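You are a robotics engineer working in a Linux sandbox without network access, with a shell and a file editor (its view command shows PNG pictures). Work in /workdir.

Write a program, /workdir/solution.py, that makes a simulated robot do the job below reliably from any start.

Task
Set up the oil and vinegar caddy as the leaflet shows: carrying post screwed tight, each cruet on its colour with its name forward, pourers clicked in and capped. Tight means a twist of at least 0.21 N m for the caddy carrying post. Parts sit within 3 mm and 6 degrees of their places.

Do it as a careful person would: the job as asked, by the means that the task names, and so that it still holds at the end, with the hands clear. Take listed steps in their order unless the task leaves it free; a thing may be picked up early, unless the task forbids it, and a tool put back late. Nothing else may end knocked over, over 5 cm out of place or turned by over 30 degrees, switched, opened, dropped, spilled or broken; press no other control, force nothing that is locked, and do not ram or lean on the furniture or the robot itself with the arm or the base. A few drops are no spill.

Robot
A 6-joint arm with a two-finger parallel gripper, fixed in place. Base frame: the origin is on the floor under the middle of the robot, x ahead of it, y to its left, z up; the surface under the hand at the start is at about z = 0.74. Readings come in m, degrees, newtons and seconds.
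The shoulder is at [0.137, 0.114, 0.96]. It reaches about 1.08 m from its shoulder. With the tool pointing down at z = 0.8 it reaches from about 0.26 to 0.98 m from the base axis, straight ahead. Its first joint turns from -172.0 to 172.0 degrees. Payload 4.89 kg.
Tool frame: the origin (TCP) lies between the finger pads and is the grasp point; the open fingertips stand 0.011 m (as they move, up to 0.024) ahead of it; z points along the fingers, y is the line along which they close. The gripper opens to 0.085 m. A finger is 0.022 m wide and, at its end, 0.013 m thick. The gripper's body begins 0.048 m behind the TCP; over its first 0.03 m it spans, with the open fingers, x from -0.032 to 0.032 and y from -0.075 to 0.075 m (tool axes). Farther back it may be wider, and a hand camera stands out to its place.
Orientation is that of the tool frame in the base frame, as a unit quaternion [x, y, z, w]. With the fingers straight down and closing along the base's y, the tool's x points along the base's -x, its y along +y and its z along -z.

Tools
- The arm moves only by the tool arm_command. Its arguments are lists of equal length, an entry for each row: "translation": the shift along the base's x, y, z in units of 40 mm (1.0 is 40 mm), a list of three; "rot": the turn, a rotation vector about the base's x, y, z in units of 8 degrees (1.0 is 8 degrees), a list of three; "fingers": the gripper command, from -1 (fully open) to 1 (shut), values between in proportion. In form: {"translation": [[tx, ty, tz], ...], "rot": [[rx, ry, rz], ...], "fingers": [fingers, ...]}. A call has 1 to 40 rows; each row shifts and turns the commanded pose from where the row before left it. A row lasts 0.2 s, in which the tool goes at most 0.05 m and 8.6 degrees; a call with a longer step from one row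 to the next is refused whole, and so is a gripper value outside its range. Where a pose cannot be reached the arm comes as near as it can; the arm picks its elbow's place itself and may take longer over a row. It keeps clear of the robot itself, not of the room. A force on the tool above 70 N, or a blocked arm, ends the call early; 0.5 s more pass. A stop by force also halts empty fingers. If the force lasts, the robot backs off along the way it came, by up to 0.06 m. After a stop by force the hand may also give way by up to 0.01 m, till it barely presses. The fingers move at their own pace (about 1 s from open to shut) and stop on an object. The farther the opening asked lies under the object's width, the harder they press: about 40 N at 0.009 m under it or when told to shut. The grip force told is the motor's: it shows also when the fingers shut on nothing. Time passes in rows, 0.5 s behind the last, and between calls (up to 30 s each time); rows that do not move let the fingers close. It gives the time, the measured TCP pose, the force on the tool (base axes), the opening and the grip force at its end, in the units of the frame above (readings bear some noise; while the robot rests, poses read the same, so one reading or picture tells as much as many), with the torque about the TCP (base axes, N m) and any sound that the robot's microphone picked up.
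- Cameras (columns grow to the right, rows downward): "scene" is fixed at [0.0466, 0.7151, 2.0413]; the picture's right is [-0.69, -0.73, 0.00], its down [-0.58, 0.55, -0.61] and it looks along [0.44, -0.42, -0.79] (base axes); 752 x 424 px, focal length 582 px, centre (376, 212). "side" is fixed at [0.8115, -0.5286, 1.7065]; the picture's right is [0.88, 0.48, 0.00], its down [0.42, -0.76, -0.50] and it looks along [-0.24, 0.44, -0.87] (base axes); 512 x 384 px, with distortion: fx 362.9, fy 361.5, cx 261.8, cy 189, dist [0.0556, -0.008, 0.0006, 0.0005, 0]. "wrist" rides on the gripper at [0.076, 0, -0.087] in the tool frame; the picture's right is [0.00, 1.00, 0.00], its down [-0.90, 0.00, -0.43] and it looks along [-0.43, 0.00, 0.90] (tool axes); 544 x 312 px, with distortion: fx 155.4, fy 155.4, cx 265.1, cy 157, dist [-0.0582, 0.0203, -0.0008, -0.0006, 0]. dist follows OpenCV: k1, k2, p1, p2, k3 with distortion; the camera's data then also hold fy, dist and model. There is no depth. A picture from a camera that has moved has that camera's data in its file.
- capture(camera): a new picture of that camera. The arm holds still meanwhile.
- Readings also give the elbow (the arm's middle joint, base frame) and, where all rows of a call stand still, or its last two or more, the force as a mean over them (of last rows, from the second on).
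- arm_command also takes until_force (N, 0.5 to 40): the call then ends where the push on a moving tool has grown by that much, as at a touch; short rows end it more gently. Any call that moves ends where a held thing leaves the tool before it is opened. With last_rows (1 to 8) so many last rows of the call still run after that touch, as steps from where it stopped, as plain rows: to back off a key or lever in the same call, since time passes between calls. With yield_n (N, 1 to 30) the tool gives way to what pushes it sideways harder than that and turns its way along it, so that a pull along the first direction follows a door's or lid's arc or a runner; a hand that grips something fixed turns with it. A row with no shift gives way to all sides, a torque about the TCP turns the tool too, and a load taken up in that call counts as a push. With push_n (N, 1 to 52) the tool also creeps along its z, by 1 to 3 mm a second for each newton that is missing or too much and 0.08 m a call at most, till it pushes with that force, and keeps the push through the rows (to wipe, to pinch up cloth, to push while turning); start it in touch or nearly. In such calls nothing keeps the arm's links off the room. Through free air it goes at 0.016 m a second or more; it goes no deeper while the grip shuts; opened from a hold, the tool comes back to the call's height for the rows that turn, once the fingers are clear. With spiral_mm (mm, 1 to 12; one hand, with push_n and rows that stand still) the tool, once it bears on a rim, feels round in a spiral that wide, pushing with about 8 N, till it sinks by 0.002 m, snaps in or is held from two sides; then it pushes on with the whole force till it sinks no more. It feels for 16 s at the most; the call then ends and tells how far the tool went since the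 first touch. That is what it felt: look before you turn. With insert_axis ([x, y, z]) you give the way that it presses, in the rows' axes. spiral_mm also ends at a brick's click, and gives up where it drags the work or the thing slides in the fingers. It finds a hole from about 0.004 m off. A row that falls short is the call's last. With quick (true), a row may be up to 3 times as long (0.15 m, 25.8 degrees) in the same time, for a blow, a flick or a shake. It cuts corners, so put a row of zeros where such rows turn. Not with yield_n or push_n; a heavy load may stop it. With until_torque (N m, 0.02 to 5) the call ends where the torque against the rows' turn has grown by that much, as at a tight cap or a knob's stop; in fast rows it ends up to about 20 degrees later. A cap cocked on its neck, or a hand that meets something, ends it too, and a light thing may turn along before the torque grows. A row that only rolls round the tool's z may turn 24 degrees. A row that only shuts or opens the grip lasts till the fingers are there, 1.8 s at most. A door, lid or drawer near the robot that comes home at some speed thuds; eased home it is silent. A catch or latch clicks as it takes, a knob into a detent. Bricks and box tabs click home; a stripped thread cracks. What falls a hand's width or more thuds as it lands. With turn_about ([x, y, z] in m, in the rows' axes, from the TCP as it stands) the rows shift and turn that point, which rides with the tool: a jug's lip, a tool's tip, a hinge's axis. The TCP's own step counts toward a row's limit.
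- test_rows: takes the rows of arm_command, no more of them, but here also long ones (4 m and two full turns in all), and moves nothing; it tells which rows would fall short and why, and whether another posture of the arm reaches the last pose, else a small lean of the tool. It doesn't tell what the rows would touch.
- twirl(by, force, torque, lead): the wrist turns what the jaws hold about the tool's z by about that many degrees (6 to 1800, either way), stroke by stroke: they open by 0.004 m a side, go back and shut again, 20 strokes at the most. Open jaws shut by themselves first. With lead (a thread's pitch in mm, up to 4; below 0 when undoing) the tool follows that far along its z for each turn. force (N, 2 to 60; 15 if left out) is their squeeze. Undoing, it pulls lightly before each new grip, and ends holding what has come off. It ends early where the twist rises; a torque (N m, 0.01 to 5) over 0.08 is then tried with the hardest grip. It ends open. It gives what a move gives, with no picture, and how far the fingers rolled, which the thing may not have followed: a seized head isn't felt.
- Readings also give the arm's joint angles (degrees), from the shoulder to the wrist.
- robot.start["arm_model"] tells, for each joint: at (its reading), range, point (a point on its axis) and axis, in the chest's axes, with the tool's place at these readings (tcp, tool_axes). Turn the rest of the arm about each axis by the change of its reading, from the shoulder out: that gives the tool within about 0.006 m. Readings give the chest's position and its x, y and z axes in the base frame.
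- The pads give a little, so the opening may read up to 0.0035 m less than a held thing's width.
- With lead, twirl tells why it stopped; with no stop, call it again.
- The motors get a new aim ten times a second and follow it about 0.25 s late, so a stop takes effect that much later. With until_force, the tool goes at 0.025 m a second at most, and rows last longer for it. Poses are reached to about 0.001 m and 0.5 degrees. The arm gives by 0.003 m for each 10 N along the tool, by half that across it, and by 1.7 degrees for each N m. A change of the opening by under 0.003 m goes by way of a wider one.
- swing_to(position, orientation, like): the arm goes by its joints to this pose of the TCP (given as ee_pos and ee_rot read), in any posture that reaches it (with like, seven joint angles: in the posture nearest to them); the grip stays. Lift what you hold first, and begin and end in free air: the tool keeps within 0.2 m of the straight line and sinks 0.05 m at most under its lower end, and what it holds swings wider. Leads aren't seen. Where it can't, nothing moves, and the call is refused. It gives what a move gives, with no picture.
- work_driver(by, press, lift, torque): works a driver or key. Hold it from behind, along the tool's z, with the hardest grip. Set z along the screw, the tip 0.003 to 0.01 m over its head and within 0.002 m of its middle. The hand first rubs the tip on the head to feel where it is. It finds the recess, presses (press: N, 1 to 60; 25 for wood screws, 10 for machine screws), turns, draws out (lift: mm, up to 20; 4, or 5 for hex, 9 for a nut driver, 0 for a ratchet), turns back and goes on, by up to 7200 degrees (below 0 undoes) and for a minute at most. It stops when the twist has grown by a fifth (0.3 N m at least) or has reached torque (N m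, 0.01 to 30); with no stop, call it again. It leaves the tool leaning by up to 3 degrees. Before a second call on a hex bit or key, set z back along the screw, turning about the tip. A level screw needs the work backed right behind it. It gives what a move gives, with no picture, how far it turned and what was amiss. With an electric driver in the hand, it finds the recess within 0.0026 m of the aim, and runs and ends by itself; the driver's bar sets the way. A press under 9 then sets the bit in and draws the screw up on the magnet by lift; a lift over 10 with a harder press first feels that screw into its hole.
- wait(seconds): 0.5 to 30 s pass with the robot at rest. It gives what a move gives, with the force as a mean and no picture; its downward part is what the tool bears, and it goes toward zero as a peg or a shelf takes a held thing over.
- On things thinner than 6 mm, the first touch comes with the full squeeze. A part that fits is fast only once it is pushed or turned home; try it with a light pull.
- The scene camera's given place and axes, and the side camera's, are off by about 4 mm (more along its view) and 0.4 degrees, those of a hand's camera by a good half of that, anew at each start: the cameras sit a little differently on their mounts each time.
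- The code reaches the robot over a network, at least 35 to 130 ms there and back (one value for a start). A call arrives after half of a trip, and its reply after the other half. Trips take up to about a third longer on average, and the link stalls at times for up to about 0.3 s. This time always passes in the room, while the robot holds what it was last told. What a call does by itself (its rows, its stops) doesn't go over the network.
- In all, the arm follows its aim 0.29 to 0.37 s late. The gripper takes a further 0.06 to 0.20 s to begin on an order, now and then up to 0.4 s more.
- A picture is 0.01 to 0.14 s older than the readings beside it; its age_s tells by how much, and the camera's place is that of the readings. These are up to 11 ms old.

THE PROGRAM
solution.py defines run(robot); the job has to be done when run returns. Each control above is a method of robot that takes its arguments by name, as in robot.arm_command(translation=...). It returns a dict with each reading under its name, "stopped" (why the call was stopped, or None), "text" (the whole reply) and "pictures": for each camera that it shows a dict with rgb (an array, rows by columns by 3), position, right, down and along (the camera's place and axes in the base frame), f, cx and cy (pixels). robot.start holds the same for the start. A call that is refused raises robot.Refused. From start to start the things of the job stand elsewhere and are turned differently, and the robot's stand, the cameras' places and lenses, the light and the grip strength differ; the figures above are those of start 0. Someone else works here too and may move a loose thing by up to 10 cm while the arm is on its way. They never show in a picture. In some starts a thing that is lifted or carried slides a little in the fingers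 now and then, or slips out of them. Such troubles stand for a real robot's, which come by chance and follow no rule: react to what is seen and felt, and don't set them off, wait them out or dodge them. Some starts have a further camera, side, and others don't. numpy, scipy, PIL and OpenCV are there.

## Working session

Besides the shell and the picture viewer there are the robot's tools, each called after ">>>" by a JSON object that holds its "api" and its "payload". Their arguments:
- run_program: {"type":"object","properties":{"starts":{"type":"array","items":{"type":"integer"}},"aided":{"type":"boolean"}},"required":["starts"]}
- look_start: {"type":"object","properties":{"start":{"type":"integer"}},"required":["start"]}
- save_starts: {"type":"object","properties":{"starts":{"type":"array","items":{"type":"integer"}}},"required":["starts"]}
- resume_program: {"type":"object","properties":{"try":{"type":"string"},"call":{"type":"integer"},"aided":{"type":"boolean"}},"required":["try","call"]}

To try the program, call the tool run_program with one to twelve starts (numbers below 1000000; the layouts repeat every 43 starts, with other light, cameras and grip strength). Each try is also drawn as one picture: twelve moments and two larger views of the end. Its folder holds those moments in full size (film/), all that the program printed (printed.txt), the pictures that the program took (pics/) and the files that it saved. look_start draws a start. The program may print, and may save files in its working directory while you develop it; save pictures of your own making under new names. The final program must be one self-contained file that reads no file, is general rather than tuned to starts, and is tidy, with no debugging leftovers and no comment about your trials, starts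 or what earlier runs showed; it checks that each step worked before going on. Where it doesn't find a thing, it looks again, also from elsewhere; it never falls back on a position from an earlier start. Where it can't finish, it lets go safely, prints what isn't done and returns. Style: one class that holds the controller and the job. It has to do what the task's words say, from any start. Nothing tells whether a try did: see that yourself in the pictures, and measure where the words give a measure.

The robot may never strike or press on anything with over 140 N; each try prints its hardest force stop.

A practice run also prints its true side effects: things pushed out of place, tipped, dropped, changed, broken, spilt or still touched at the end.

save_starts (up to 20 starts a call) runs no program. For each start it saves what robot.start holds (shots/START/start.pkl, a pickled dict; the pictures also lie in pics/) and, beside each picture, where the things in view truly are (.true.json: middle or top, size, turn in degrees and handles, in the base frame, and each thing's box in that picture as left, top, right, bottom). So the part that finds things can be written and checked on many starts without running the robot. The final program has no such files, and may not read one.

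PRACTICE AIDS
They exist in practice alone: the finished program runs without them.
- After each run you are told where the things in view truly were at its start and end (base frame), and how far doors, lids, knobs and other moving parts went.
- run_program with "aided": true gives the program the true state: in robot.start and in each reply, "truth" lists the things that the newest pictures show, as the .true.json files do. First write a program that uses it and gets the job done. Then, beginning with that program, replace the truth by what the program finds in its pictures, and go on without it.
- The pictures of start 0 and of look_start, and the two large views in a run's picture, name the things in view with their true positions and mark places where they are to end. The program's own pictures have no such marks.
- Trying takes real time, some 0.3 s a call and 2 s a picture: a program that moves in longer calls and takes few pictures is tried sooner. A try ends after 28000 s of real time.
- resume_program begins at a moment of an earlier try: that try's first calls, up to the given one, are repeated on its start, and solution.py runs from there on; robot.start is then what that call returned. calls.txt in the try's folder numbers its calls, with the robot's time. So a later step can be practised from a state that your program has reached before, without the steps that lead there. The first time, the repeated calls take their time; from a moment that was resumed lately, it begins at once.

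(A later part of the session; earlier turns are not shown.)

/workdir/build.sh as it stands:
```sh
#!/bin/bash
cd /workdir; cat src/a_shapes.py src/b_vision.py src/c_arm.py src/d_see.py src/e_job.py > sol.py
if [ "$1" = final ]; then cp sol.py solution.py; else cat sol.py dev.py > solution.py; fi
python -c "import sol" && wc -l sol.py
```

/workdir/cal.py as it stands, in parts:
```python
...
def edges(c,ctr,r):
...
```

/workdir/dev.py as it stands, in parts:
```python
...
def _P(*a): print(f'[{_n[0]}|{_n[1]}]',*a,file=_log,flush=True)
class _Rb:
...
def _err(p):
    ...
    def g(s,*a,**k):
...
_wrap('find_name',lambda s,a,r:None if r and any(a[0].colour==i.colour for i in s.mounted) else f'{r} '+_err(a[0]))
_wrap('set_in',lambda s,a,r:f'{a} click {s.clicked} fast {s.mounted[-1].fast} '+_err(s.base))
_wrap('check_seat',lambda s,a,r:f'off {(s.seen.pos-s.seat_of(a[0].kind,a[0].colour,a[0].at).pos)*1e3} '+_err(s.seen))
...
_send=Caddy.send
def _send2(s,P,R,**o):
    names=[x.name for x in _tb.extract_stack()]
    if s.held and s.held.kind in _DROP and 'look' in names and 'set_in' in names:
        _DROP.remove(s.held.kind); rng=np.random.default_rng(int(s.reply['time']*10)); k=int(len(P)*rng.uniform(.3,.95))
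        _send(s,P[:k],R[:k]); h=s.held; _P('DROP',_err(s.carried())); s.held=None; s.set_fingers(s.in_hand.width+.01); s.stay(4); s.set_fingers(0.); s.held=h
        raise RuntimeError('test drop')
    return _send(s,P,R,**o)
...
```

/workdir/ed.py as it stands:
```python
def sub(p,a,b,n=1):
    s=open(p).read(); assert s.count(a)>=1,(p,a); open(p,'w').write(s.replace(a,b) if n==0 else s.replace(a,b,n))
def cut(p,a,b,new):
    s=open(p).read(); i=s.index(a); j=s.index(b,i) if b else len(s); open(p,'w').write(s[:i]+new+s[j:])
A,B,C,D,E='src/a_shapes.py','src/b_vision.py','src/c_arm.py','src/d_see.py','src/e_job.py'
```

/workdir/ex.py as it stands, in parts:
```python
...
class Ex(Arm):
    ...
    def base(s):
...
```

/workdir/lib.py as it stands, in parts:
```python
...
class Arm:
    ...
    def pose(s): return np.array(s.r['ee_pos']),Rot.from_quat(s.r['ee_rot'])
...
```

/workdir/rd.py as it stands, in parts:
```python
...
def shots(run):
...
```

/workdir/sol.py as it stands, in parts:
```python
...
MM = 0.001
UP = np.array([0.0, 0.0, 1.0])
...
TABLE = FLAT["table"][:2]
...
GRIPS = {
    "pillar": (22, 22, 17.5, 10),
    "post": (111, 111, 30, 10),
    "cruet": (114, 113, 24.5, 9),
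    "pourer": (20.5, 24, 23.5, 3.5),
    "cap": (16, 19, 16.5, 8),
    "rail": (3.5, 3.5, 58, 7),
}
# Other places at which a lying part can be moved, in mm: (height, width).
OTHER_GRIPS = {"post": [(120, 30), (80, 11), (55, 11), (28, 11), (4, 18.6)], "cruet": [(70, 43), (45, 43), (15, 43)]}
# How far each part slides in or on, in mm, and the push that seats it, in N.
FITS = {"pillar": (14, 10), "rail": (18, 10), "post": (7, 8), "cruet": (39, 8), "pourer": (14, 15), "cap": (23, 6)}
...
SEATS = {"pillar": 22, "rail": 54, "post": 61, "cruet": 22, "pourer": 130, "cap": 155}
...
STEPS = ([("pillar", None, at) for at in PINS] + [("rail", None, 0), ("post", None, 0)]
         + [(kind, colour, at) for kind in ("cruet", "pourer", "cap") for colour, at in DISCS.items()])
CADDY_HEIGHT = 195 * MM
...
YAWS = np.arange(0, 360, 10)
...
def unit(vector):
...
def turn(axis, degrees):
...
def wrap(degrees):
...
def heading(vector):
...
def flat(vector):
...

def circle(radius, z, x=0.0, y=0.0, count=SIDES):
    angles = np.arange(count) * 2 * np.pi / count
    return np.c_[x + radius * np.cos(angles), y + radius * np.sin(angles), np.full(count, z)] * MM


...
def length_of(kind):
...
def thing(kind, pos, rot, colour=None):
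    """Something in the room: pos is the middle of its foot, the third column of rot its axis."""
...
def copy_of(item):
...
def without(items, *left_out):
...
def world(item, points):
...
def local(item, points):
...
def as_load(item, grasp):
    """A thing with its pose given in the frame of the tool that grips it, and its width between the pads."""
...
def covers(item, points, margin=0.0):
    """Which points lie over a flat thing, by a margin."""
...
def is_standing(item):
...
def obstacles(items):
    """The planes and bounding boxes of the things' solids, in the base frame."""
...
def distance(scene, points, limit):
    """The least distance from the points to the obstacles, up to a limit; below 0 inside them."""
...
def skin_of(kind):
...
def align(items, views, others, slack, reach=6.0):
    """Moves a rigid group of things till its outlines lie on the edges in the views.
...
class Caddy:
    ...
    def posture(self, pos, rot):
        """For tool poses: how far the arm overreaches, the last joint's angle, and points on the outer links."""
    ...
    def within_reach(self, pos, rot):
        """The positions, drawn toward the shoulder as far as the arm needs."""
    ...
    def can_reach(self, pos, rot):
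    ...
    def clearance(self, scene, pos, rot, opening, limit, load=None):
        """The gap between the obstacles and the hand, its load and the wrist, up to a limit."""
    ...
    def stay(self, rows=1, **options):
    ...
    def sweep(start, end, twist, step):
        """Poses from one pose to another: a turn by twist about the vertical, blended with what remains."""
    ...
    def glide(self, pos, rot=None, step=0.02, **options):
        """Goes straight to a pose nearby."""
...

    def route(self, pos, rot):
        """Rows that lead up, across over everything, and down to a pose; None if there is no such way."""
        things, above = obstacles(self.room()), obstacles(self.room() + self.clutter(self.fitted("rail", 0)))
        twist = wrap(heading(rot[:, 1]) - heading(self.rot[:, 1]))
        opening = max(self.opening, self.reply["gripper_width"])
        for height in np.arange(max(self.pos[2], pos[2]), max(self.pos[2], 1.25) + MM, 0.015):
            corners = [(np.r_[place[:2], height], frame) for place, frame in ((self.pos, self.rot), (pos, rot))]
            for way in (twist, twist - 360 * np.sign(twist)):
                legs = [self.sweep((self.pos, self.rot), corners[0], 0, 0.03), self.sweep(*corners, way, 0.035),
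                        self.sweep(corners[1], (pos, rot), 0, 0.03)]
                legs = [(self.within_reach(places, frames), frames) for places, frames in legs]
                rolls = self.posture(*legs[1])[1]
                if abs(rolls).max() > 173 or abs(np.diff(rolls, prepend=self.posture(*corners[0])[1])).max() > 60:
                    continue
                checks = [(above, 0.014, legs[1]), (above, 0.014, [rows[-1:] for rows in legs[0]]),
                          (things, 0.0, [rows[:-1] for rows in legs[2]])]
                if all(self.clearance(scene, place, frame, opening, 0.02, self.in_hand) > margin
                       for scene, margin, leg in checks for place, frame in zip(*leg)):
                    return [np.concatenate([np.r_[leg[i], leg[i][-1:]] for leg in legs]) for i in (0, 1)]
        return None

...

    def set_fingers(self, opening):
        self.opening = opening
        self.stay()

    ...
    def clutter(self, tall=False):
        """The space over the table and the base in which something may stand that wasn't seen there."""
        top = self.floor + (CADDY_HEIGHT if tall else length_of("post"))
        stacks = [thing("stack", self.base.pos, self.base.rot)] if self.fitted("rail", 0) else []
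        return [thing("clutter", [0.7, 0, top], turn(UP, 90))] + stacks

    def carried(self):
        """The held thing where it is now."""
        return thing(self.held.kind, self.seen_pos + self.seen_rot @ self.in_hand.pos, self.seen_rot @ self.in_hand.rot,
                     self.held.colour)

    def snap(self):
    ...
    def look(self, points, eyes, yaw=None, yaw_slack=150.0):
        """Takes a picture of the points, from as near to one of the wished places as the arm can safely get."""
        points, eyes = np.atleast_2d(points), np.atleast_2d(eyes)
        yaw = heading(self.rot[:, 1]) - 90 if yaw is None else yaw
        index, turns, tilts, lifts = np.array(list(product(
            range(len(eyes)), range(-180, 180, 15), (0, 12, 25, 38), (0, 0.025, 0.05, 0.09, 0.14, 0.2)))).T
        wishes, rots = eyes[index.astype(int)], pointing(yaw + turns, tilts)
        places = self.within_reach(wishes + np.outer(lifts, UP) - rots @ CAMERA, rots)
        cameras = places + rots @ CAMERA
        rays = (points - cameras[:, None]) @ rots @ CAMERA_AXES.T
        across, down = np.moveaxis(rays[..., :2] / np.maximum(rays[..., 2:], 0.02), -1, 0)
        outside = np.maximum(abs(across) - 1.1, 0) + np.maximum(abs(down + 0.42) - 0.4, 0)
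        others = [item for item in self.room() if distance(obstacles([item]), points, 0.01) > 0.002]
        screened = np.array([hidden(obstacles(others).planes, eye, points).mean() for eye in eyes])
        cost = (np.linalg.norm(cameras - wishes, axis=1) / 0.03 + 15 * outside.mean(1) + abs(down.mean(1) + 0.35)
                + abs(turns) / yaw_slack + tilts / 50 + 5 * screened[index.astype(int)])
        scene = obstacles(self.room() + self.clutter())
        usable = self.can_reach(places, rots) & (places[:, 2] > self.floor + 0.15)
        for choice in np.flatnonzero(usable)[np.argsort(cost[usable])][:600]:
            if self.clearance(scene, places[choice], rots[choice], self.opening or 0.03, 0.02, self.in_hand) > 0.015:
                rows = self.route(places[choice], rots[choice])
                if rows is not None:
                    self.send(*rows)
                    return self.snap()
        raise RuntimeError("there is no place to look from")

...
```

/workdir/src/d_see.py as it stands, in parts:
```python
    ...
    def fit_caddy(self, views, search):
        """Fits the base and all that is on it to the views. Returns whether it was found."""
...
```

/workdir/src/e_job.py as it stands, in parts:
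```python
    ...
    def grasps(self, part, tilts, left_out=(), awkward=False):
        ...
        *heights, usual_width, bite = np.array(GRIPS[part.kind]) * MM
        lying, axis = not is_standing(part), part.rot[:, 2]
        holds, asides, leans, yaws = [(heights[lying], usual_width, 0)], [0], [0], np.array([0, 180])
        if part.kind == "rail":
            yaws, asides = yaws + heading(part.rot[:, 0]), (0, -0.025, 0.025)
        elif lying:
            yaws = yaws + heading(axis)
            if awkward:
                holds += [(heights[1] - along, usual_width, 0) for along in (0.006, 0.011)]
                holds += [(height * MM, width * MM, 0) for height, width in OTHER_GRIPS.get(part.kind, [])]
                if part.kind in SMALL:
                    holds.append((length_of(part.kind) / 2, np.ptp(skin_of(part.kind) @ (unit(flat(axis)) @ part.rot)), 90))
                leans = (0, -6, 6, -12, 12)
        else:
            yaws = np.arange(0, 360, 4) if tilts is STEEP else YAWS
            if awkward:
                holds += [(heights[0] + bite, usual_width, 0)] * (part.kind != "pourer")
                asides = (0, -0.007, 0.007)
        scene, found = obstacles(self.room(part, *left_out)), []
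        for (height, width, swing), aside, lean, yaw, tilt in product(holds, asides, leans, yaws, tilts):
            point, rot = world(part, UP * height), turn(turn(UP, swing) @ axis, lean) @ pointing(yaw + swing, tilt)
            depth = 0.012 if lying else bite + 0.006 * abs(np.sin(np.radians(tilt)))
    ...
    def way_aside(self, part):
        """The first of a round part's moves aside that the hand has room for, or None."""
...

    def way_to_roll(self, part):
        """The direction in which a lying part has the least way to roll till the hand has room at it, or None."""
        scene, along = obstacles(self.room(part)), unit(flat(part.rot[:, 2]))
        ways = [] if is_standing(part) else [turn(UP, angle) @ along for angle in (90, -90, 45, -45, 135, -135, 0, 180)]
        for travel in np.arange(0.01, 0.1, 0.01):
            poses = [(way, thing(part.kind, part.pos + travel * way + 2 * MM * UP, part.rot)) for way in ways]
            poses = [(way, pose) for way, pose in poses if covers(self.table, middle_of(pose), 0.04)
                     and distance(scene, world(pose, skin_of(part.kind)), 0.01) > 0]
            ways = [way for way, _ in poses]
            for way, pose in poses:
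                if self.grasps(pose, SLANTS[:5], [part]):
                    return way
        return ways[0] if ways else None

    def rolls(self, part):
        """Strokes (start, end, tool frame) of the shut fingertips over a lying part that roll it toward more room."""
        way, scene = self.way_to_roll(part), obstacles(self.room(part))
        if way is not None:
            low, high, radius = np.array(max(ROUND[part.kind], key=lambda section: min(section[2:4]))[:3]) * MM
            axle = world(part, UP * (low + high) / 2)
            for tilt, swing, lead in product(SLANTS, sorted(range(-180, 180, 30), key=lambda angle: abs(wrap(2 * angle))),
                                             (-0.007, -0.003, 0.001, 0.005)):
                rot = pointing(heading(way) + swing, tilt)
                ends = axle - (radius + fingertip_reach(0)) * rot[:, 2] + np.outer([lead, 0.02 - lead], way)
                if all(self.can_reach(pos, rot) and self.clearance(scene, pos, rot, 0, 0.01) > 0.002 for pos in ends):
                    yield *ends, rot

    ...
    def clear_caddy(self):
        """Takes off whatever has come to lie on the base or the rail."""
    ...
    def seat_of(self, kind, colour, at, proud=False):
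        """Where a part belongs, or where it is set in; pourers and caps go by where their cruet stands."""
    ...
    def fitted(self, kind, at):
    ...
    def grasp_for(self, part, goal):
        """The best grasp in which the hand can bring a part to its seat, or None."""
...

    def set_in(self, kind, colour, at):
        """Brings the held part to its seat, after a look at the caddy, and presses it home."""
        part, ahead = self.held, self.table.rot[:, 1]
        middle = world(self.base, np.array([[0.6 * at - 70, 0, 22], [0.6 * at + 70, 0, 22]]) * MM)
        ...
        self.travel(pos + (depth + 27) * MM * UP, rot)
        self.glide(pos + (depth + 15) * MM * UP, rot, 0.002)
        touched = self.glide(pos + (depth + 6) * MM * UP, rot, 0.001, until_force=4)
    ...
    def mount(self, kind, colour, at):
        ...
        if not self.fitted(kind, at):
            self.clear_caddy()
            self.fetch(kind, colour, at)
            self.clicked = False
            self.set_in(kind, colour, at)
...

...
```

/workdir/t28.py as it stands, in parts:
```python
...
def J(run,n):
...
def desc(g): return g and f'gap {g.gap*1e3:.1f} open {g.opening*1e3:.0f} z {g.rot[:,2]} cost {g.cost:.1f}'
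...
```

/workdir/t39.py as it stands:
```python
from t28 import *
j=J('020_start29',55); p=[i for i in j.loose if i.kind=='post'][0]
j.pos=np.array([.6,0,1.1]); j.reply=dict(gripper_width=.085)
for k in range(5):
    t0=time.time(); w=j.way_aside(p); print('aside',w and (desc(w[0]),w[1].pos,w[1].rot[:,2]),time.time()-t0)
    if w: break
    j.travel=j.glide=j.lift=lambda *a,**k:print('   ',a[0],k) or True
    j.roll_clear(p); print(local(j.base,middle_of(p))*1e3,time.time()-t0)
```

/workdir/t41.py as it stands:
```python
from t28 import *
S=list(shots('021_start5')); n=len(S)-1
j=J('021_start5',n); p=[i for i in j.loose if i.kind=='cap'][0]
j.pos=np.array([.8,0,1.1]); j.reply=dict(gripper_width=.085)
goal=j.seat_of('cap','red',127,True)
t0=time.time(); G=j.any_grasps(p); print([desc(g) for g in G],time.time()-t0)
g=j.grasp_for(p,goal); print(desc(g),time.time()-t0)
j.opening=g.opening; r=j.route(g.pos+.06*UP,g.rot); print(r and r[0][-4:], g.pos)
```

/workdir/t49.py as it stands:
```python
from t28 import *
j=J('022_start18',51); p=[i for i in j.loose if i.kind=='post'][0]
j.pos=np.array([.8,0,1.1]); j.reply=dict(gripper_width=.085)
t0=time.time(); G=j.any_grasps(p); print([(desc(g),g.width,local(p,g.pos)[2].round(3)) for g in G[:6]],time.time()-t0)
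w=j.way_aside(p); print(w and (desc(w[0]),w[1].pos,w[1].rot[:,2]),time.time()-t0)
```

View /workdir/v/a.png

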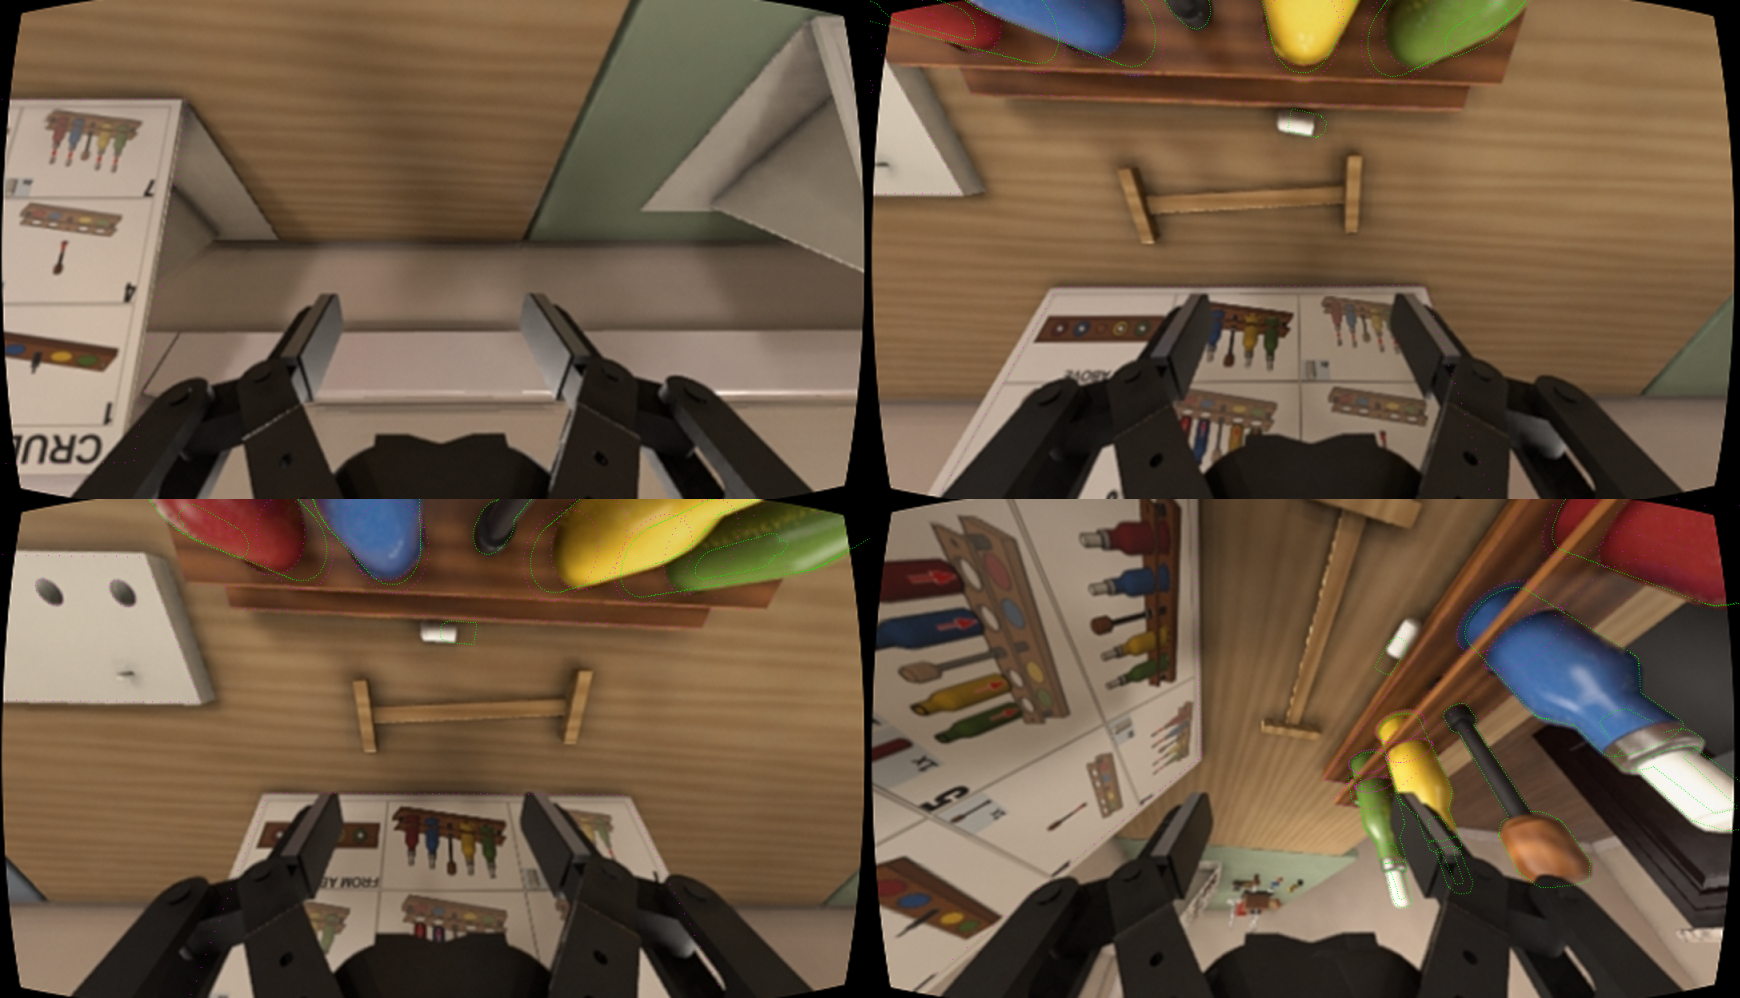

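```bash
cd /workdir && cp -r src src_023 && python3 - <<'EOF'
from ed import *
cut(C,'    def route(self','    def set_fingers','''    def crossing(self, scene, margin, start, end):
        """Level rows from over one pose to over another, as low as they keep a margin; None if there are none."""
        twist, lowest = wrap(heading(end[1][:, 1]) - heading(start[1][:, 1])), max(start[0][2], end[0][2])
        opening = max(self.opening, self.reply["gripper_width"])
        for way in (twist, twist - 360 * np.sign(twist)):
            line, frames = [np.r_[[first], rows] for first, rows in zip(start, self.sweep(start, end, way, 0.032))]
            blocked = 0
            for line[:, 2] in np.arange(lowest, max(lowest, 1.25) + MM, 0.015):
                places = self.within_reach(line, frames)
                rolls = self.posture(places, frames)[1]
                if abs(rolls[1:]).max() > 173 or abs(np.diff(rolls)).max() > 60:
                    break
                blocked = next((row for row in np.roll(range(len(line)), -blocked) if self.clearance(
                    scene, places[row], frames[row], opening, margin + MM, self.in_hand) < margin), None)
                if blocked is None:
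                    return line, frames
        return None

    def route(self, pos, rot, via=None):
        """Rows that lead up, across over everything, and down to a pose; None if there is no such way."""
        scene, margin = obstacles(self.room() + self.clutter(self.fitted("rail", 0))), 0.02 if self.held else 0.014
        stops = [(self.pos, self.rot)] + [(via, rot)] * (via is not None) + [(pos, rot)]
        legs, here = [], stops[0]
        for start, end in zip(stops, stops[1:]):
            across = self.crossing(scene, margin, start, end)
            if across is None:
                return None
            legs += [self.sweep(here, [rows[0] for rows in across], 0, 0.03), across]
            here = [rows[-1] for rows in across]
        legs += [[[pose] for pose in here], self.sweep(here, stops[-1], 0, 0.03), [[pos], [rot]]]
        places, frames = map(np.concatenate, zip(*legs))
        places, things = self.within_reach(places, frames), obstacles(self.room())
        opening = max(self.opening, self.reply["gripper_width"])
        if all(self.clearance(things, places[-row], frames[-row], opening, MM, self.in_hand) > 0
               for row in range(3, len(legs[-2][0]) + 2)):
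            return places, frames
        return None

    def travel(self, pos, rot):
        """Goes to a pose. A load takes the way that keeps it lowest and well inside the table's edges."""
        vias = np.r_[pos[:2], self.pos[2]] + np.r_[circle(90, 0, count=10), circle(150, 0, count=10)]
        vias = vias[self.can_reach(vias, rot)] if self.held else []
        routes = list(filter(None, [self.route(pos, rot, via) for via in [None, *vias]]))
        if not routes:
            raise RuntimeError("there is no clear way for the hand")
        self.send(*min(routes, key=lambda rows: np.sum(
            rows[0][:, 2] - self.pos[2] + 0.05 + 0.1 * sum(~covers(self.table, rows[0], edge) for edge in (0.04, 0.09)))))

''')
cut(C,'''        """The space over the table and the base''','''    def carried''','''        """The space over the table and the base in which something may stand that wasn't seen there.

        A load goes by what was seen just before, so that it can stay low."""
        top = self.floor + (0.012 if self.held else CADDY_HEIGHT if tall else length_of("post"))
        stacks = [thing("stack", self.base.pos, self.base.rot)] if self.fitted("rail", 0) and not self.held else []
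        return [thing("clutter", [0.7, 0, top], turn(UP, 90))] + stacks

''')
sub(C,'self.opening or 0.03, 0.02, self.in_hand) > 0.015','self.opening, 0.02) > 0.015')
sub(C,'''        routes = list(filter(None''','''        routes = list(filter(None''')
cut(E,'    def way_to_roll','    def rolls','''    def way_to_roll(self, part):
        """The direction in which a lying part gains the most room over it by a short roll or slide, or None."""
        scene, points = obstacles(self.room(part)), world(part, skin_of(part.kind)) + 2 * MM * UP
        grip, offers = world(part, UP * GRIPS[part.kind][1] * MM), []
        for angle in () if is_standing(part) else range(0, 360, 45):
            way = turn(UP, angle) @ unit(flat(part.rot[:, 2]))
            for travel in np.arange(0.01, 0.1, 0.01):
                if not covers(self.table, grip + travel * way, 0.03) or distance(scene, points + travel * way, MM) < 0:
                    break
                room = min(distance(scene, (grip + travel * way + height * UP)[None], 0.045 + 0.35 * height)
                           - 0.35 * height for height in (0, 0.04, 0.08, 0.12))
                offers.append((room - 0.15 * travel + 0.003 * (angle % 180 == 90), way))
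        return max(offers, key=lambda offer: offer[0], default=[None])[-1]

''')
sub(E,'''                holds += [(heights[1] - along, usual_width, 0) for along in (0.006, 0.011)]
''','')
sub(E,'''                leans = (0, -6, 6, -12, 12)
''','''                asides, leans = (0, -0.006, 0.006, -0.011, 0.011), (0, -10, 10)
''')
sub(A,'"post": [(120, 30), (80, 11), (55, 11), (28, 11), (4, 18.6)], "cruet": [(70, 43), (45, 43), (15, 43)]}','"post": [(70, 11), (38, 11), (7, 18.6)], "cruet": [(65, 43), (30, 43)]}')
sub(A,'"rail": (3.5, 3.5, 58, 7)','"rail": (3.5, 3.5, 58, 13)')
cut(E,'    def set_in(self','''        self.glide(pos + (depth + 15)''','''    def look_at_seat(self, kind, at):
        """Notes where the caddy stands now, from over the seat that comes next."""
        ahead = self.table.rot[:, 1]
        middle = world(self.base, np.array([[0.6 * at - 70, 0, 22], [0.6 * at + 70, 0, 22]]) * MM)
        eye = middle.mean(0) + max(170 + SEATS[kind], 250) * MM * UP - (0.11 if kind == "rail" else 0.02) * ahead
        if not self.fit_caddy([self.look(middle, eye, heading(ahead) + 90 * (kind == "rail"))], True):
            raise RuntimeError("the caddy isn't where it was")

    def set_in(self, kind, colour, at):
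        """Brings the held part to its seat, with a last look from over it, and presses it home."""
        part, goal = self.held, self.seat_of(kind, colour, at, True)
        placings = self.placings(part, self.in_hand, goal, [0, 180] if kind == "rail" else YAWS)
        if kind in ("cruet", "rail"):
            placings.sort(key=lambda placing: abs(wrap(placing.angle)))
        if not placings:
            raise RuntimeError(f"there is no room to set the {kind} in")
        pos, rot = placings[0].pos, placings[0].rot
        depth, push = FITS[kind]
        self.begun.add((kind, at))
        self.travel(pos + (depth + 27) * MM * UP, rot)
        caddy = [copy_of(item) for item in self.caddy()]
        self.hover = align(caddy, [self.snap()], without(self.loose, part) + [self.carried()], [0.002, 0.002, 0, 0, 0, 0.01])[0], (caddy[0].pos - self.base.pos) / MM
        if self.hover[0] < 0.2:
            raise RuntimeError("the caddy isn't where it was")
''')
sub(E,'''            self.clear_caddy()
''','''            self.clear_caddy()
            self.look_at_seat(kind, at)
''')
sub('dev.py',"""f'{a} click {s.clicked} fast""","""f'{a} hover {s.hover[0]:.2f} {s.hover[1]} click {s.clicked} fast""")
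sub('dev.py',"'look' in names and 'set_in' in names","'travel' in names and 'set_in' in names")
sub('dev.py',"rng.uniform(.3,.95)","rng.uniform(.05,.8)")
sub('dev.py',"""_send(s,P[:k],R[:k]); h=s.held; _P('DROP',_err(s.carried())); s.held=None; s.set_fingers(s.in_hand.width+.01); s.stay(4); s.set_fingers(0.); s.held=h""",
 """_send(s,P[:k+1],R[:k+1]); h=s.held; _P('DROP',_err(s.carried())); s.held=None; s.set_fingers(s.in_hand.width+.01); s.stay(4); s.set_fingers(0.); s.held=h""")
EOF
./build.sh; grep -n "def get_bearings" -A14 src/d_see.py | grep -n travel; cat > t51.py <<'EOF'
# offline carry plans from logged picks
from t28 import *
run=sys.argv[1]
for n,c in enumerate(shots(run)):
    if 'pick' in c['who'] and 'fetch' in c['who'] and 'stand_aside' not in c['who']:
        j=J(run,n); k,col,pos,rot,_=c['subject']
        j.cradles=[i for i in j.fixtures if i.kind=='cradle']; j.fixtures=without(j.fixtures,*j.cradles)
        p=min([i for i in j.loose if i.kind==k],key=lambda i:np.linalg.norm(i.pos-pos))
        step=next(s for s in STEPS if not j.fitted(s[0],s[2])); goal=j.seat_of(*step,True)
        j.pos,j.rot=c['ee_pos'],c['ee_rot']; g=j.grasp_for(p,goal)
        j.pos,j.rot=g.pos+.035*UP,g.rot; j.held,j.in_hand=p,as_load(p,g); j.opening=0; j.reply=dict(gripper_width=g.width)
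        pl=j.placings(p,j.in_hand,goal,[0] if k=='cruet' else [0,180] if k=='rail' else YAWS) or j.placings(p,j.in_hand,goal,YAWS)
        def send(P,R):
            d=np.linalg.norm(np.diff(np.r_[[j.pos],P],axis=0),axis=1).max()
            print(k,len(P),f'maxstep {d*1e3:.0f} {time.time()-t0:.1f}s',' '.join(f'{(z-g.pos[2])*100:.0f}' for z in P[:,2]),'| min edge',round((TABLE[1]/2-abs(local(j.table,P)[:,1]*1e3)).min()))
        j.send=send; t0=time.time(); j.travel(pl[0].pos+(FITS[k][0]+27)*MM*UP,pl[0].rot)
EOF
python3 t51.py 022_start1 > /tmp/a.txt 2>&1 & python3 t51.py 022_start5 > /tmp/b.txt 2>&1; wait; cat /tmp/a.txt /tmp/b.txt
```

```text
1797 sol.py
11:202-            self.travel(turn(UP, bearing) @ [0.48, 0, self.floor + 0.36], pointing(bearing, 15))
pillar 12 maxstep 28 1.3s 6 6 6 6 6 6 6 6 6 6 6 6 | min edge 126
pillar 20 maxstep 30 1.5s 6 9 11 11 11 11 11 11 11 11 11 9 6 6 6 6 6 6 6 6 | min edge 67
rail 12 maxstep 29 2.3s 6 8 10 10 10 10 10 10 10 10 8 8 | min edge 123
post 16 maxstep 29 1.2s 6 8 10 10 10 10 10 10 10 10 10 10 10 10 10 10 | min edge 122
cruet 30 maxstep 30 2.0s 4 4 4 4 4 4 4 4 4 4 4 4 4 4 4 4 4 4 4 6 9 9 9 9 9 9 9 9 9 9 | min edge 124
cruet 22 maxstep 27 2.3s 6 9 9 9 9 9 9 9 9 9 9 9 9 9 9 9 9 9 9 9 9 9 | min edge 33
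cruet 24 maxstep 30 2.7s 5 5 5 5 5 5 5 5 5 5 5 5 5 5 8 10 10 10 10 10 10 10 9 9 | min edge 121
cruet 28 maxstep 31 2.5s 6 9 11 14 14 14 14 14 14 14 14 14 14 14 14 14 14 13 13 13 13 13 13 13 13 11 9 9 | min edge 116
pourer 34 maxstep 31 2.2s 6 8 10 10 10 10 10 10 10 10 10 10 10 10 10 10 10 10 10 10 12 15 17 17 17 17 17 17 17 17 17 17 17 17 | min edge 76
pourer 31 maxstep 30 2.8s 5 5 5 5 5 5 5 5 5 5 5 5 5 5 5 8 11 13 16 19 19 19 19 19 19 19 19 19 19 17 17 | min edge 124
pourer 31 maxstep 31 2.2s 5 5 5 5 5 5 5 5 5 5 5 5 5 5 5 8 11 13 16 19 19 19 19 19 19 19 19 19 19 17 17 | min edge 121
pourer 24 maxstep 31 1.5s 5 5 5 5 5 5 5 5 7 10 12 15 17 17 17 17 17 17 17 17 17 17 17 17 | min edge 115
cap 23 maxstep 29 1.8s 6 9 12 15 18 20 20 20 20 20 20 20 20 20 20 20 20 20 20 20 20 20 20 | min edge 17
cap 25 maxstep 28 1.9s 6 9 11 14 17 19 22 22 22 22 22 22 22 22 22 22 22 22 22 22 22 22 22 20 20 | min edge 93
cap 32 maxstep 30 1.6s 5 7 7 7 7 7 7 7 7 7 7 7 7 7 7 9 12 15 18 20 20 20 20 20 20 20 20 20 20 20 20 20 | min edge 121
cap 16 maxstep 28 1.6s 6 9 12 15 18 20 20 20 20 20 20 20 20 20 20 20 | min edge 119
pillar 22 maxstep 32 1.4s 5 5 5 5 5 5 5 5 5 5 5 5 6 6 6 6 6 6 6 6 6 6 | min edge 118
pillar 9 maxstep 30 0.7s 6 6 6 6 6 6 6 6 6 | min edge 71
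rail 13 maxstep 26 1.9s 6 8 10 10 10 10 10 10 10 10 10 8 8 | min edge 138
post 19 maxstep 28 1.0s 5 5 5 5 5 5 5 5 5 7 10 10 10 10 10 10 10 10 10 | min edge 137
cruet 39 maxstep 23 1.3s 6 8 10 10 10 10 10 10 10 10 10 10 10 10 10 10 10 10 10 10 10 10 10 10 10 10 10 10 10 10 9 9 9 9 9 9 9 9 9 | min edge 134
cruet 39 maxstep 30 2.2s 6 8 10 10 10 10 10 10 10 10 10 10 10 10 10 10 10 10 10 10 10 10 10 10 10 10 10 10 10 10 10 10 10 10 10 10 10 9 9 | min edge 109
cruet 26 maxstep 23 2.0s 5 5 5 5 5 5 5 5 5 5 5 5 5 5 5 5 7 9 9 9 9 9 9 9 9 9 | min edge 128
cruet 37 maxstep 30 2.0s 6 9 12 14 17 17 17 17 17 17 17 17 17 17 17 17 17 17 17 17 17 17 17 17 17 14 12 9 9 9 9 9 9 9 9 9 9 | min edge 113
pourer 33 maxstep 30 2.0s 6 8 8 8 8 8 8 8 8 8 8 8 8 8 8 8 8 8 10 13 15 17 17 17 17 17 17 17 17 17 17 17 17 | min edge 104
pourer 30 maxstep 31 1.9s 5 5 5 5 5 5 5 5 5 5 5 5 5 5 8 11 13 16 19 19 19 19 19 19 19 19 19 19 17 17 | min edge 147
pourer 17 maxstep 26 1.7s 6 9 11 14 16 19 19 19 19 19 19 19 19 19 19 17 17 | min edge 37
pourer 28 maxstep 31 1.5s 5 5 5 5 5 5 5 5 5 5 5 5 7 10 12 15 17 17 17 17 17 17 17 17 17 17 17 17 | min edge 92
cap 29 maxstep 30 2.1s 6 8 10 10 10 10 10 10 10 10 10 10 10 12 15 18 20 20 20 20 20 20 20 20 20 20 20 20 20 | min edge 156
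cap 35 maxstep 32 1.4s 6 9 11 11 11 11 11 11 11 11 11 11 11 11 11 11 11 11 11 13 16 18 20 20 20 20 20 20 20 20 20 20 20 20 20 | min edge 39
cap 26 maxstep 32 1.7s 5 5 5 5 5 5 5 5 8 10 13 15 18 20 20 20 20 20 20 20 20 20 20 20 20 20 | min edge 130
cap 32 maxstep 30 2.0s 6 9 12 15 17 20 23 26 28 31 31 31 31 31 31 31 31 31 31 31 31 31 31 31 31 31 31 28 26 23 20 20 | min edge 47
```

```bash
cd /workdir && python3 - <<'EOF'
from ed import *
cut(C,'    def crossing(self','    def travel','''    def clear_heights(self, scene, line, frames, lowest, opening):
        """For each pose of a line, the least height that keeps the hand clear of the scene; None if one has none."""
        margin, levels, level, heights = 0.018 if self.held else 0.014, np.arange(lowest, max(lowest, 1.25) + MM, 0.015), 0, []
        for place, frame in zip(line, frames):
            def clear(index):
                pos = self.within_reach(np.r_[place[:2], levels[index]], frame)
                return self.clearance(scene, pos, frame, opening, margin + MM, self.in_hand) > margin

            while self.held and level > 0 and clear(level - 1):
                level -= 1
            level = next(filter(clear, range(level, len(levels))), None)
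            if level is None:
                return None
            heights.append(levels[level])
        return np.array(heights)

    def route(self, pos, rot, via=None):
        """Rows that lead up, across and down to a pose, or None. A load follows the lie of things under it."""
        things, scene = obstacles(self.room()), obstacles(self.room() + self.clutter(self.fitted("rail", 0)))
        twist, start = wrap(heading(rot[:, 1]) - heading(self.rot[:, 1])), (self.pos, self.rot)
        opening = max(self.opening, self.reply["gripper_width"])
        for way in (twist, twist - 360 * np.sign(twist)):
            legs = [([self.pos], [self.rot]), self.sweep(start, (pos if via is None else via, rot), way, 0.03)]
            line, frames = joined(legs if via is None else legs + [self.sweep((via, rot), (pos, rot), 0, 0.03)])
            rolls = self.posture(self.within_reach(line, frames), frames)[1]
            if abs(rolls[1:]).max() > 173 or abs(np.diff(rolls)).max() > 60:
                continue
            heights = self.clear_heights(scene, line, frames, (min if self.held else max)(self.pos[2], pos[2]), opening)
            if heights is None:
                continue
            heights[[0, -1]] = np.maximum(heights, line[:, 2])[[0, -1]]
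            rows_apart = np.maximum(abs(np.subtract.outer(*[np.arange(len(line))] * 2)) - 1, 0)
            line[:, 2] = (heights - (0.03 if self.held else 0) * rows_apart).max(1)
            rise, descent = self.sweep(start, (line[0], self.rot), 0, 0.03), self.sweep((line[-1], rot), (pos, rot), 0, 0.03)
            if all(self.clearance(things, self.within_reach(place, rot), rot, opening, MM, self.in_hand) > 0
                   for place in descent[0][:-1]):
                line, frames = joined([rise, (line, frames), ([line[-1]], [rot]), descent, ([pos], [rot])])
                return self.within_reach(line, frames), frames
        return None

''')
sub(A,'def circle(','''def joined(legs):
    """The positions and the frames of several runs of poses, one after the other."""
    return [np.concatenate(rows) for rows in zip(*legs)]


def circle(''')
EOF
./build.sh; python3 t51.py 022_start1 > /tmp/a.txt 2>&1 & python3 t51.py 022_start5 > /tmp/b.txt 2>&1; wait; cat /tmp/a.txt /tmp/b.txt; sed -i 's/^j.opening=g.opening;/j.opening=g.opening; j.reply=dict(gripper_width=g.opening);/' t41.py; python3 t41.py | tail -5; python3 t49.py; python3 t39.py 2>&1 | tail
```

```text
1804 sol.py
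pillar 12 maxstep 32 1.7s 5 5 5 5 5 5 7 7 7 7 6 6 | min edge 126
pillar 18 maxstep 30 1.8s 6 9 11 11 11 11 10 8 7 5 5 5 7 7 7 7 6 6 | min edge 67
rail 11 maxstep 39 2.6s 4 4 5 7 10 10 10 10 10 8 8 | min edge 123
post 14 maxstep 42 2.4s 5 5 8 8 8 8 8 8 10 10 10 10 10 10 | min edge 122
cruet 26 maxstep 30 3.2s 4 4 4 4 4 4 4 4 4 4 4 4 4 4 4 4 4 5 8 8 8 9 9 9 9 9 | min edge 124
cruet 25 maxstep 32 4.6s 5 5 8 8 8 8 10 10 10 8 8 8 8 8 8 8 8 8 8 8 9 9 9 9 9 | min edge 33
cruet 22 maxstep 41 3.8s 4 4 4 4 4 4 4 4 4 4 4 4 4 5 8 8 8 10 10 10 9 9 | min edge 121
cruet 27 maxstep 42 4.0s 4 4 4 5 8 11 14 14 14 14 11 8 5 4 4 4 4 5 5 5 8 8 9 9 9 9 9 | min edge 116
pourer 29 maxstep 42 4.5s 4 4 4 5 5 5 5 5 7 8 8 8 8 5 8 10 10 10 10 10 10 13 16 17 17 17 17 17 17 | min edge 76
pourer 28 maxstep 37 4.1s 4 4 4 4 4 4 4 4 4 4 4 4 4 4 4 4 4 5 8 10 13 16 17 17 17 17 17 17 | min edge 124
pourer 22 maxstep 41 3.8s 5 5 5 5 5 5 5 5 5 5 7 10 13 16 17 17 17 17 17 17 17 17 | min edge 121
pourer 18 maxstep 40 3.9s 4 4 4 4 4 4 4 4 5 8 11 14 17 17 17 17 17 17 | min edge 115
cap 20 maxstep 40 5.2s 5 7 7 10 10 11 13 14 17 20 20 20 20 20 20 20 20 20 20 20 | min edge 17
cap 25 maxstep 41 5.1s 4 4 4 7 10 13 13 13 13 10 10 10 10 10 10 11 14 17 20 20 20 20 20 20 20 | min edge 93
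cap 21 maxstep 40 4.1s 5 5 5 5 5 5 5 5 5 8 11 14 17 20 20 20 20 20 20 20 20 | min edge 121
cap 15 maxstep 32 4.7s 6 8 10 13 13 14 16 19 20 20 20 20 20 20 20 | min edge 119
pillar 22 maxstep 32 2.5s 4 4 4 5 5 5 5 5 5 5 5 5 5 5 5 5 7 7 7 7 6 6 | min edge 118
pillar 12 maxstep 29 0.9s 4 4 4 5 5 5 7 7 7 7 6 6 | min edge 71
rail 11 maxstep 40 2.7s 4 4 4 7 10 10 10 10 10 8 8 | min edge 138
post 15 maxstep 41 1.9s 4 4 4 4 4 4 4 5 8 10 10 10 10 10 10 | min edge 137
cruet 35 maxstep 31 3.1s 4 4 4 4 4 4 4 5 8 8 8 8 8 8 5 4 4 4 4 5 8 10 10 10 8 8 8 8 8 8 9 9 9 9 9 | min edge 134
cruet 36 maxstep 39 4.5s 4 4 4 4 4 4 4 4 4 4 4 4 4 7 10 10 10 10 8 5 4 4 4 4 4 4 4 4 5 8 8 9 9 9 9 9 | min edge 109
cruet 23 maxstep 37 3.9s 4 4 4 4 4 4 4 4 4 4 4 4 4 4 5 8 8 8 9 9 9 9 9 | min edge 128
cruet 31 maxstep 39 4.8s 6 8 8 11 14 17 17 17 17 17 17 17 17 17 14 11 8 5 4 4 4 4 4 5 8 8 9 9 9 9 9 | min edge 113
pourer 28 maxstep 37 4.6s 4 4 4 4 5 5 5 5 5 5 5 5 5 5 7 8 8 8 10 10 13 16 17 17 17 17 17 17 | min edge 104
pourer 25 maxstep 37 4.6s 4 4 5 5 5 5 4 4 4 4 4 4 4 4 5 8 11 14 17 17 17 17 17 17 17 | min edge 147
pourer 13 maxstep 36 3.6s 6 8 8 11 14 16 16 17 17 17 17 17 17 | min edge 37
pourer 21 maxstep 41 3.2s 4 4 4 4 4 4 4 4 4 4 4 5 8 11 14 17 17 17 17 17 17 | min edge 92
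cap 24 maxstep 41 4.9s 5 7 7 10 10 10 10 10 10 10 10 10 10 10 11 14 17 20 20 20 20 20 20 20 | min edge 156
cap 29 maxstep 42 5.0s 4 4 4 4 4 4 4 5 8 11 11 11 11 10 10 10 7 7 10 11 14 17 20 20 20 20 20 20 20 | min edge 39
cap 18 maxstep 39 5.1s 5 5 5 5 5 5 5 5 8 11 14 17 20 20 20 20 20 20 | min edge 130
cap 30 maxstep 41 6.3s 6 9 12 14 17 20 22 25 28 31 31 31 28 25 22 19 16 13 10 10 13 16 17 17 20 20 20 20 20 20 | min edge 47
gap 3.6 open 32 z [ 0.49  0.54 -0.68] cost 0.6 3.024677276611328
[[ 1.05 -0.05  0.88]
 [ 1.05 -0.05  0.86]
 [ 1.05 -0.05  0.83]
 [ 1.05 -0.05  0.83]] [ 1.05 -0.05  0.77]
[('gap 12.0 open 35 z [ 0.  0. -1.] cost -2.4', 0.018600000000000002, np.float64(0.008)), ('gap 12.0 open 27 z [ 0.  0. -1.] cost -2.4', 0.011, np.float64(0.039)), ('gap 12.0 open 35 z [-0.21 -0.02 -0.98] cost -2.0', 0.018600000000000002, np.float64(0.004)), ('gap 12.0 open 27 z [-0.21 -0.02 -0.98] cost -2.0', 0.011, np.float64(0.035)), ('gap 12.0 open 35 z [ 0.21  0.02 -0.98] cost -2.0', 0.018600000000000002, np.float64(0.011)), ('gap 12.0 open 27 z [-0. -0. -1.] cost -1.7', 0.011, np.float64(0.039))] 8.626574754714966
('gap 12.0 open 35 z [ 0.  0. -1.] cost -2.4', array([ 0.6 , -0.29,  0.75]), array([-0.9 ,  0.43,  0.02])) 17.148589611053467
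  File "/workdir/sol.py", line 885, in set_fingers
    self.stay()
    ~~~~~~~~~^^
  File "/workdir/sol.py", line 816, in stay
    return self.send([self.pos] * rows, [self.rot] * rows, **options)
           ~~~~~~~~~^^^^^^^^^^^^^^^^^^^^^^^^^^^^^^^^^^^^^^^^^^^^^^^^^
  File "/workdir/sol.py", line 791, in send
    self.note(self.robot.arm_command(
              ^^^^^^^^^^^^^^^^^^^^^^
AttributeError: 'types.SimpleNamespace' object has no attribute 'arm_command'
```

```bash
cd /workdir && python3 - <<'EOF'
from ed import *
cut(C,'    def travel','    def set_fingers','''    def travel(self, pos, rot):
        """Goes to a pose. A load takes the way that keeps it lowest and well inside the table's edges."""
        def risk(rows):
            outside = sum(~covers(self.table, rows[0], edge) for edge in (0.04, 0.09))
            return np.sum(rows[0][:, 2] - self.pos[2] + 0.05 + 0.1 * outside)

        vias = np.r_[pos[:2], self.pos[2]] + np.r_[circle(90, 0, count=8), circle(150, 0, count=10)]
        vias = vias[self.can_reach(vias, rot)] if self.held else []
        routes = list(filter(None, [self.route(pos, rot, via) for via in [None, *vias]]))
        if not routes:
            raise RuntimeError("there is no clear way for the hand")
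        self.send(*(min(routes, key=risk) if self.held else routes[0]))

''')
sub('t39.py','j.travel=j.glide=','j.set_fingers=j.travel=j.glide=')
EOF
./build.sh; python3 t39.py 2>&1 | grep -v '^    ' | tail -6; cat > t52.py <<'EOF'
from t28 import *
j=J('023_start6',378); p=[i for i in j.loose if i.kind=='cap'][0]; j.pos=np.array([.8,0,1.1]); j.reply=dict(gripper_width=.085)
t0=time.time(); w=j.way_aside(p); print(w and desc(w[0]),time.time()-t0); print(j.way_to_roll(p),j.base.rot[:,1],time.time()-t0)
EOF
python3 t52.py
```

```text
1807 sol.py
aside None 7.1275317668914795
[-61.68  69.    13.19] 7.230524063110352
aside None 16.267966985702515
[-61.    85.99  13.19] 16.3021457195282
aside ('gap 7.2 open 46 z [-0.17 -0.02 -0.98] cost -1.0', array([0.7 , 0.26, 0.75]), array([ 0.27, -0.96,  0.02])) 14.197967052459717
gap 4.4 open 46 z [-0.53  0.04 -0.85] cost 3.6 4.3753862380981445
[ 1.   -0.07  0.  ] [ 1.   -0.03  0.  ] 4.450261116027832
```

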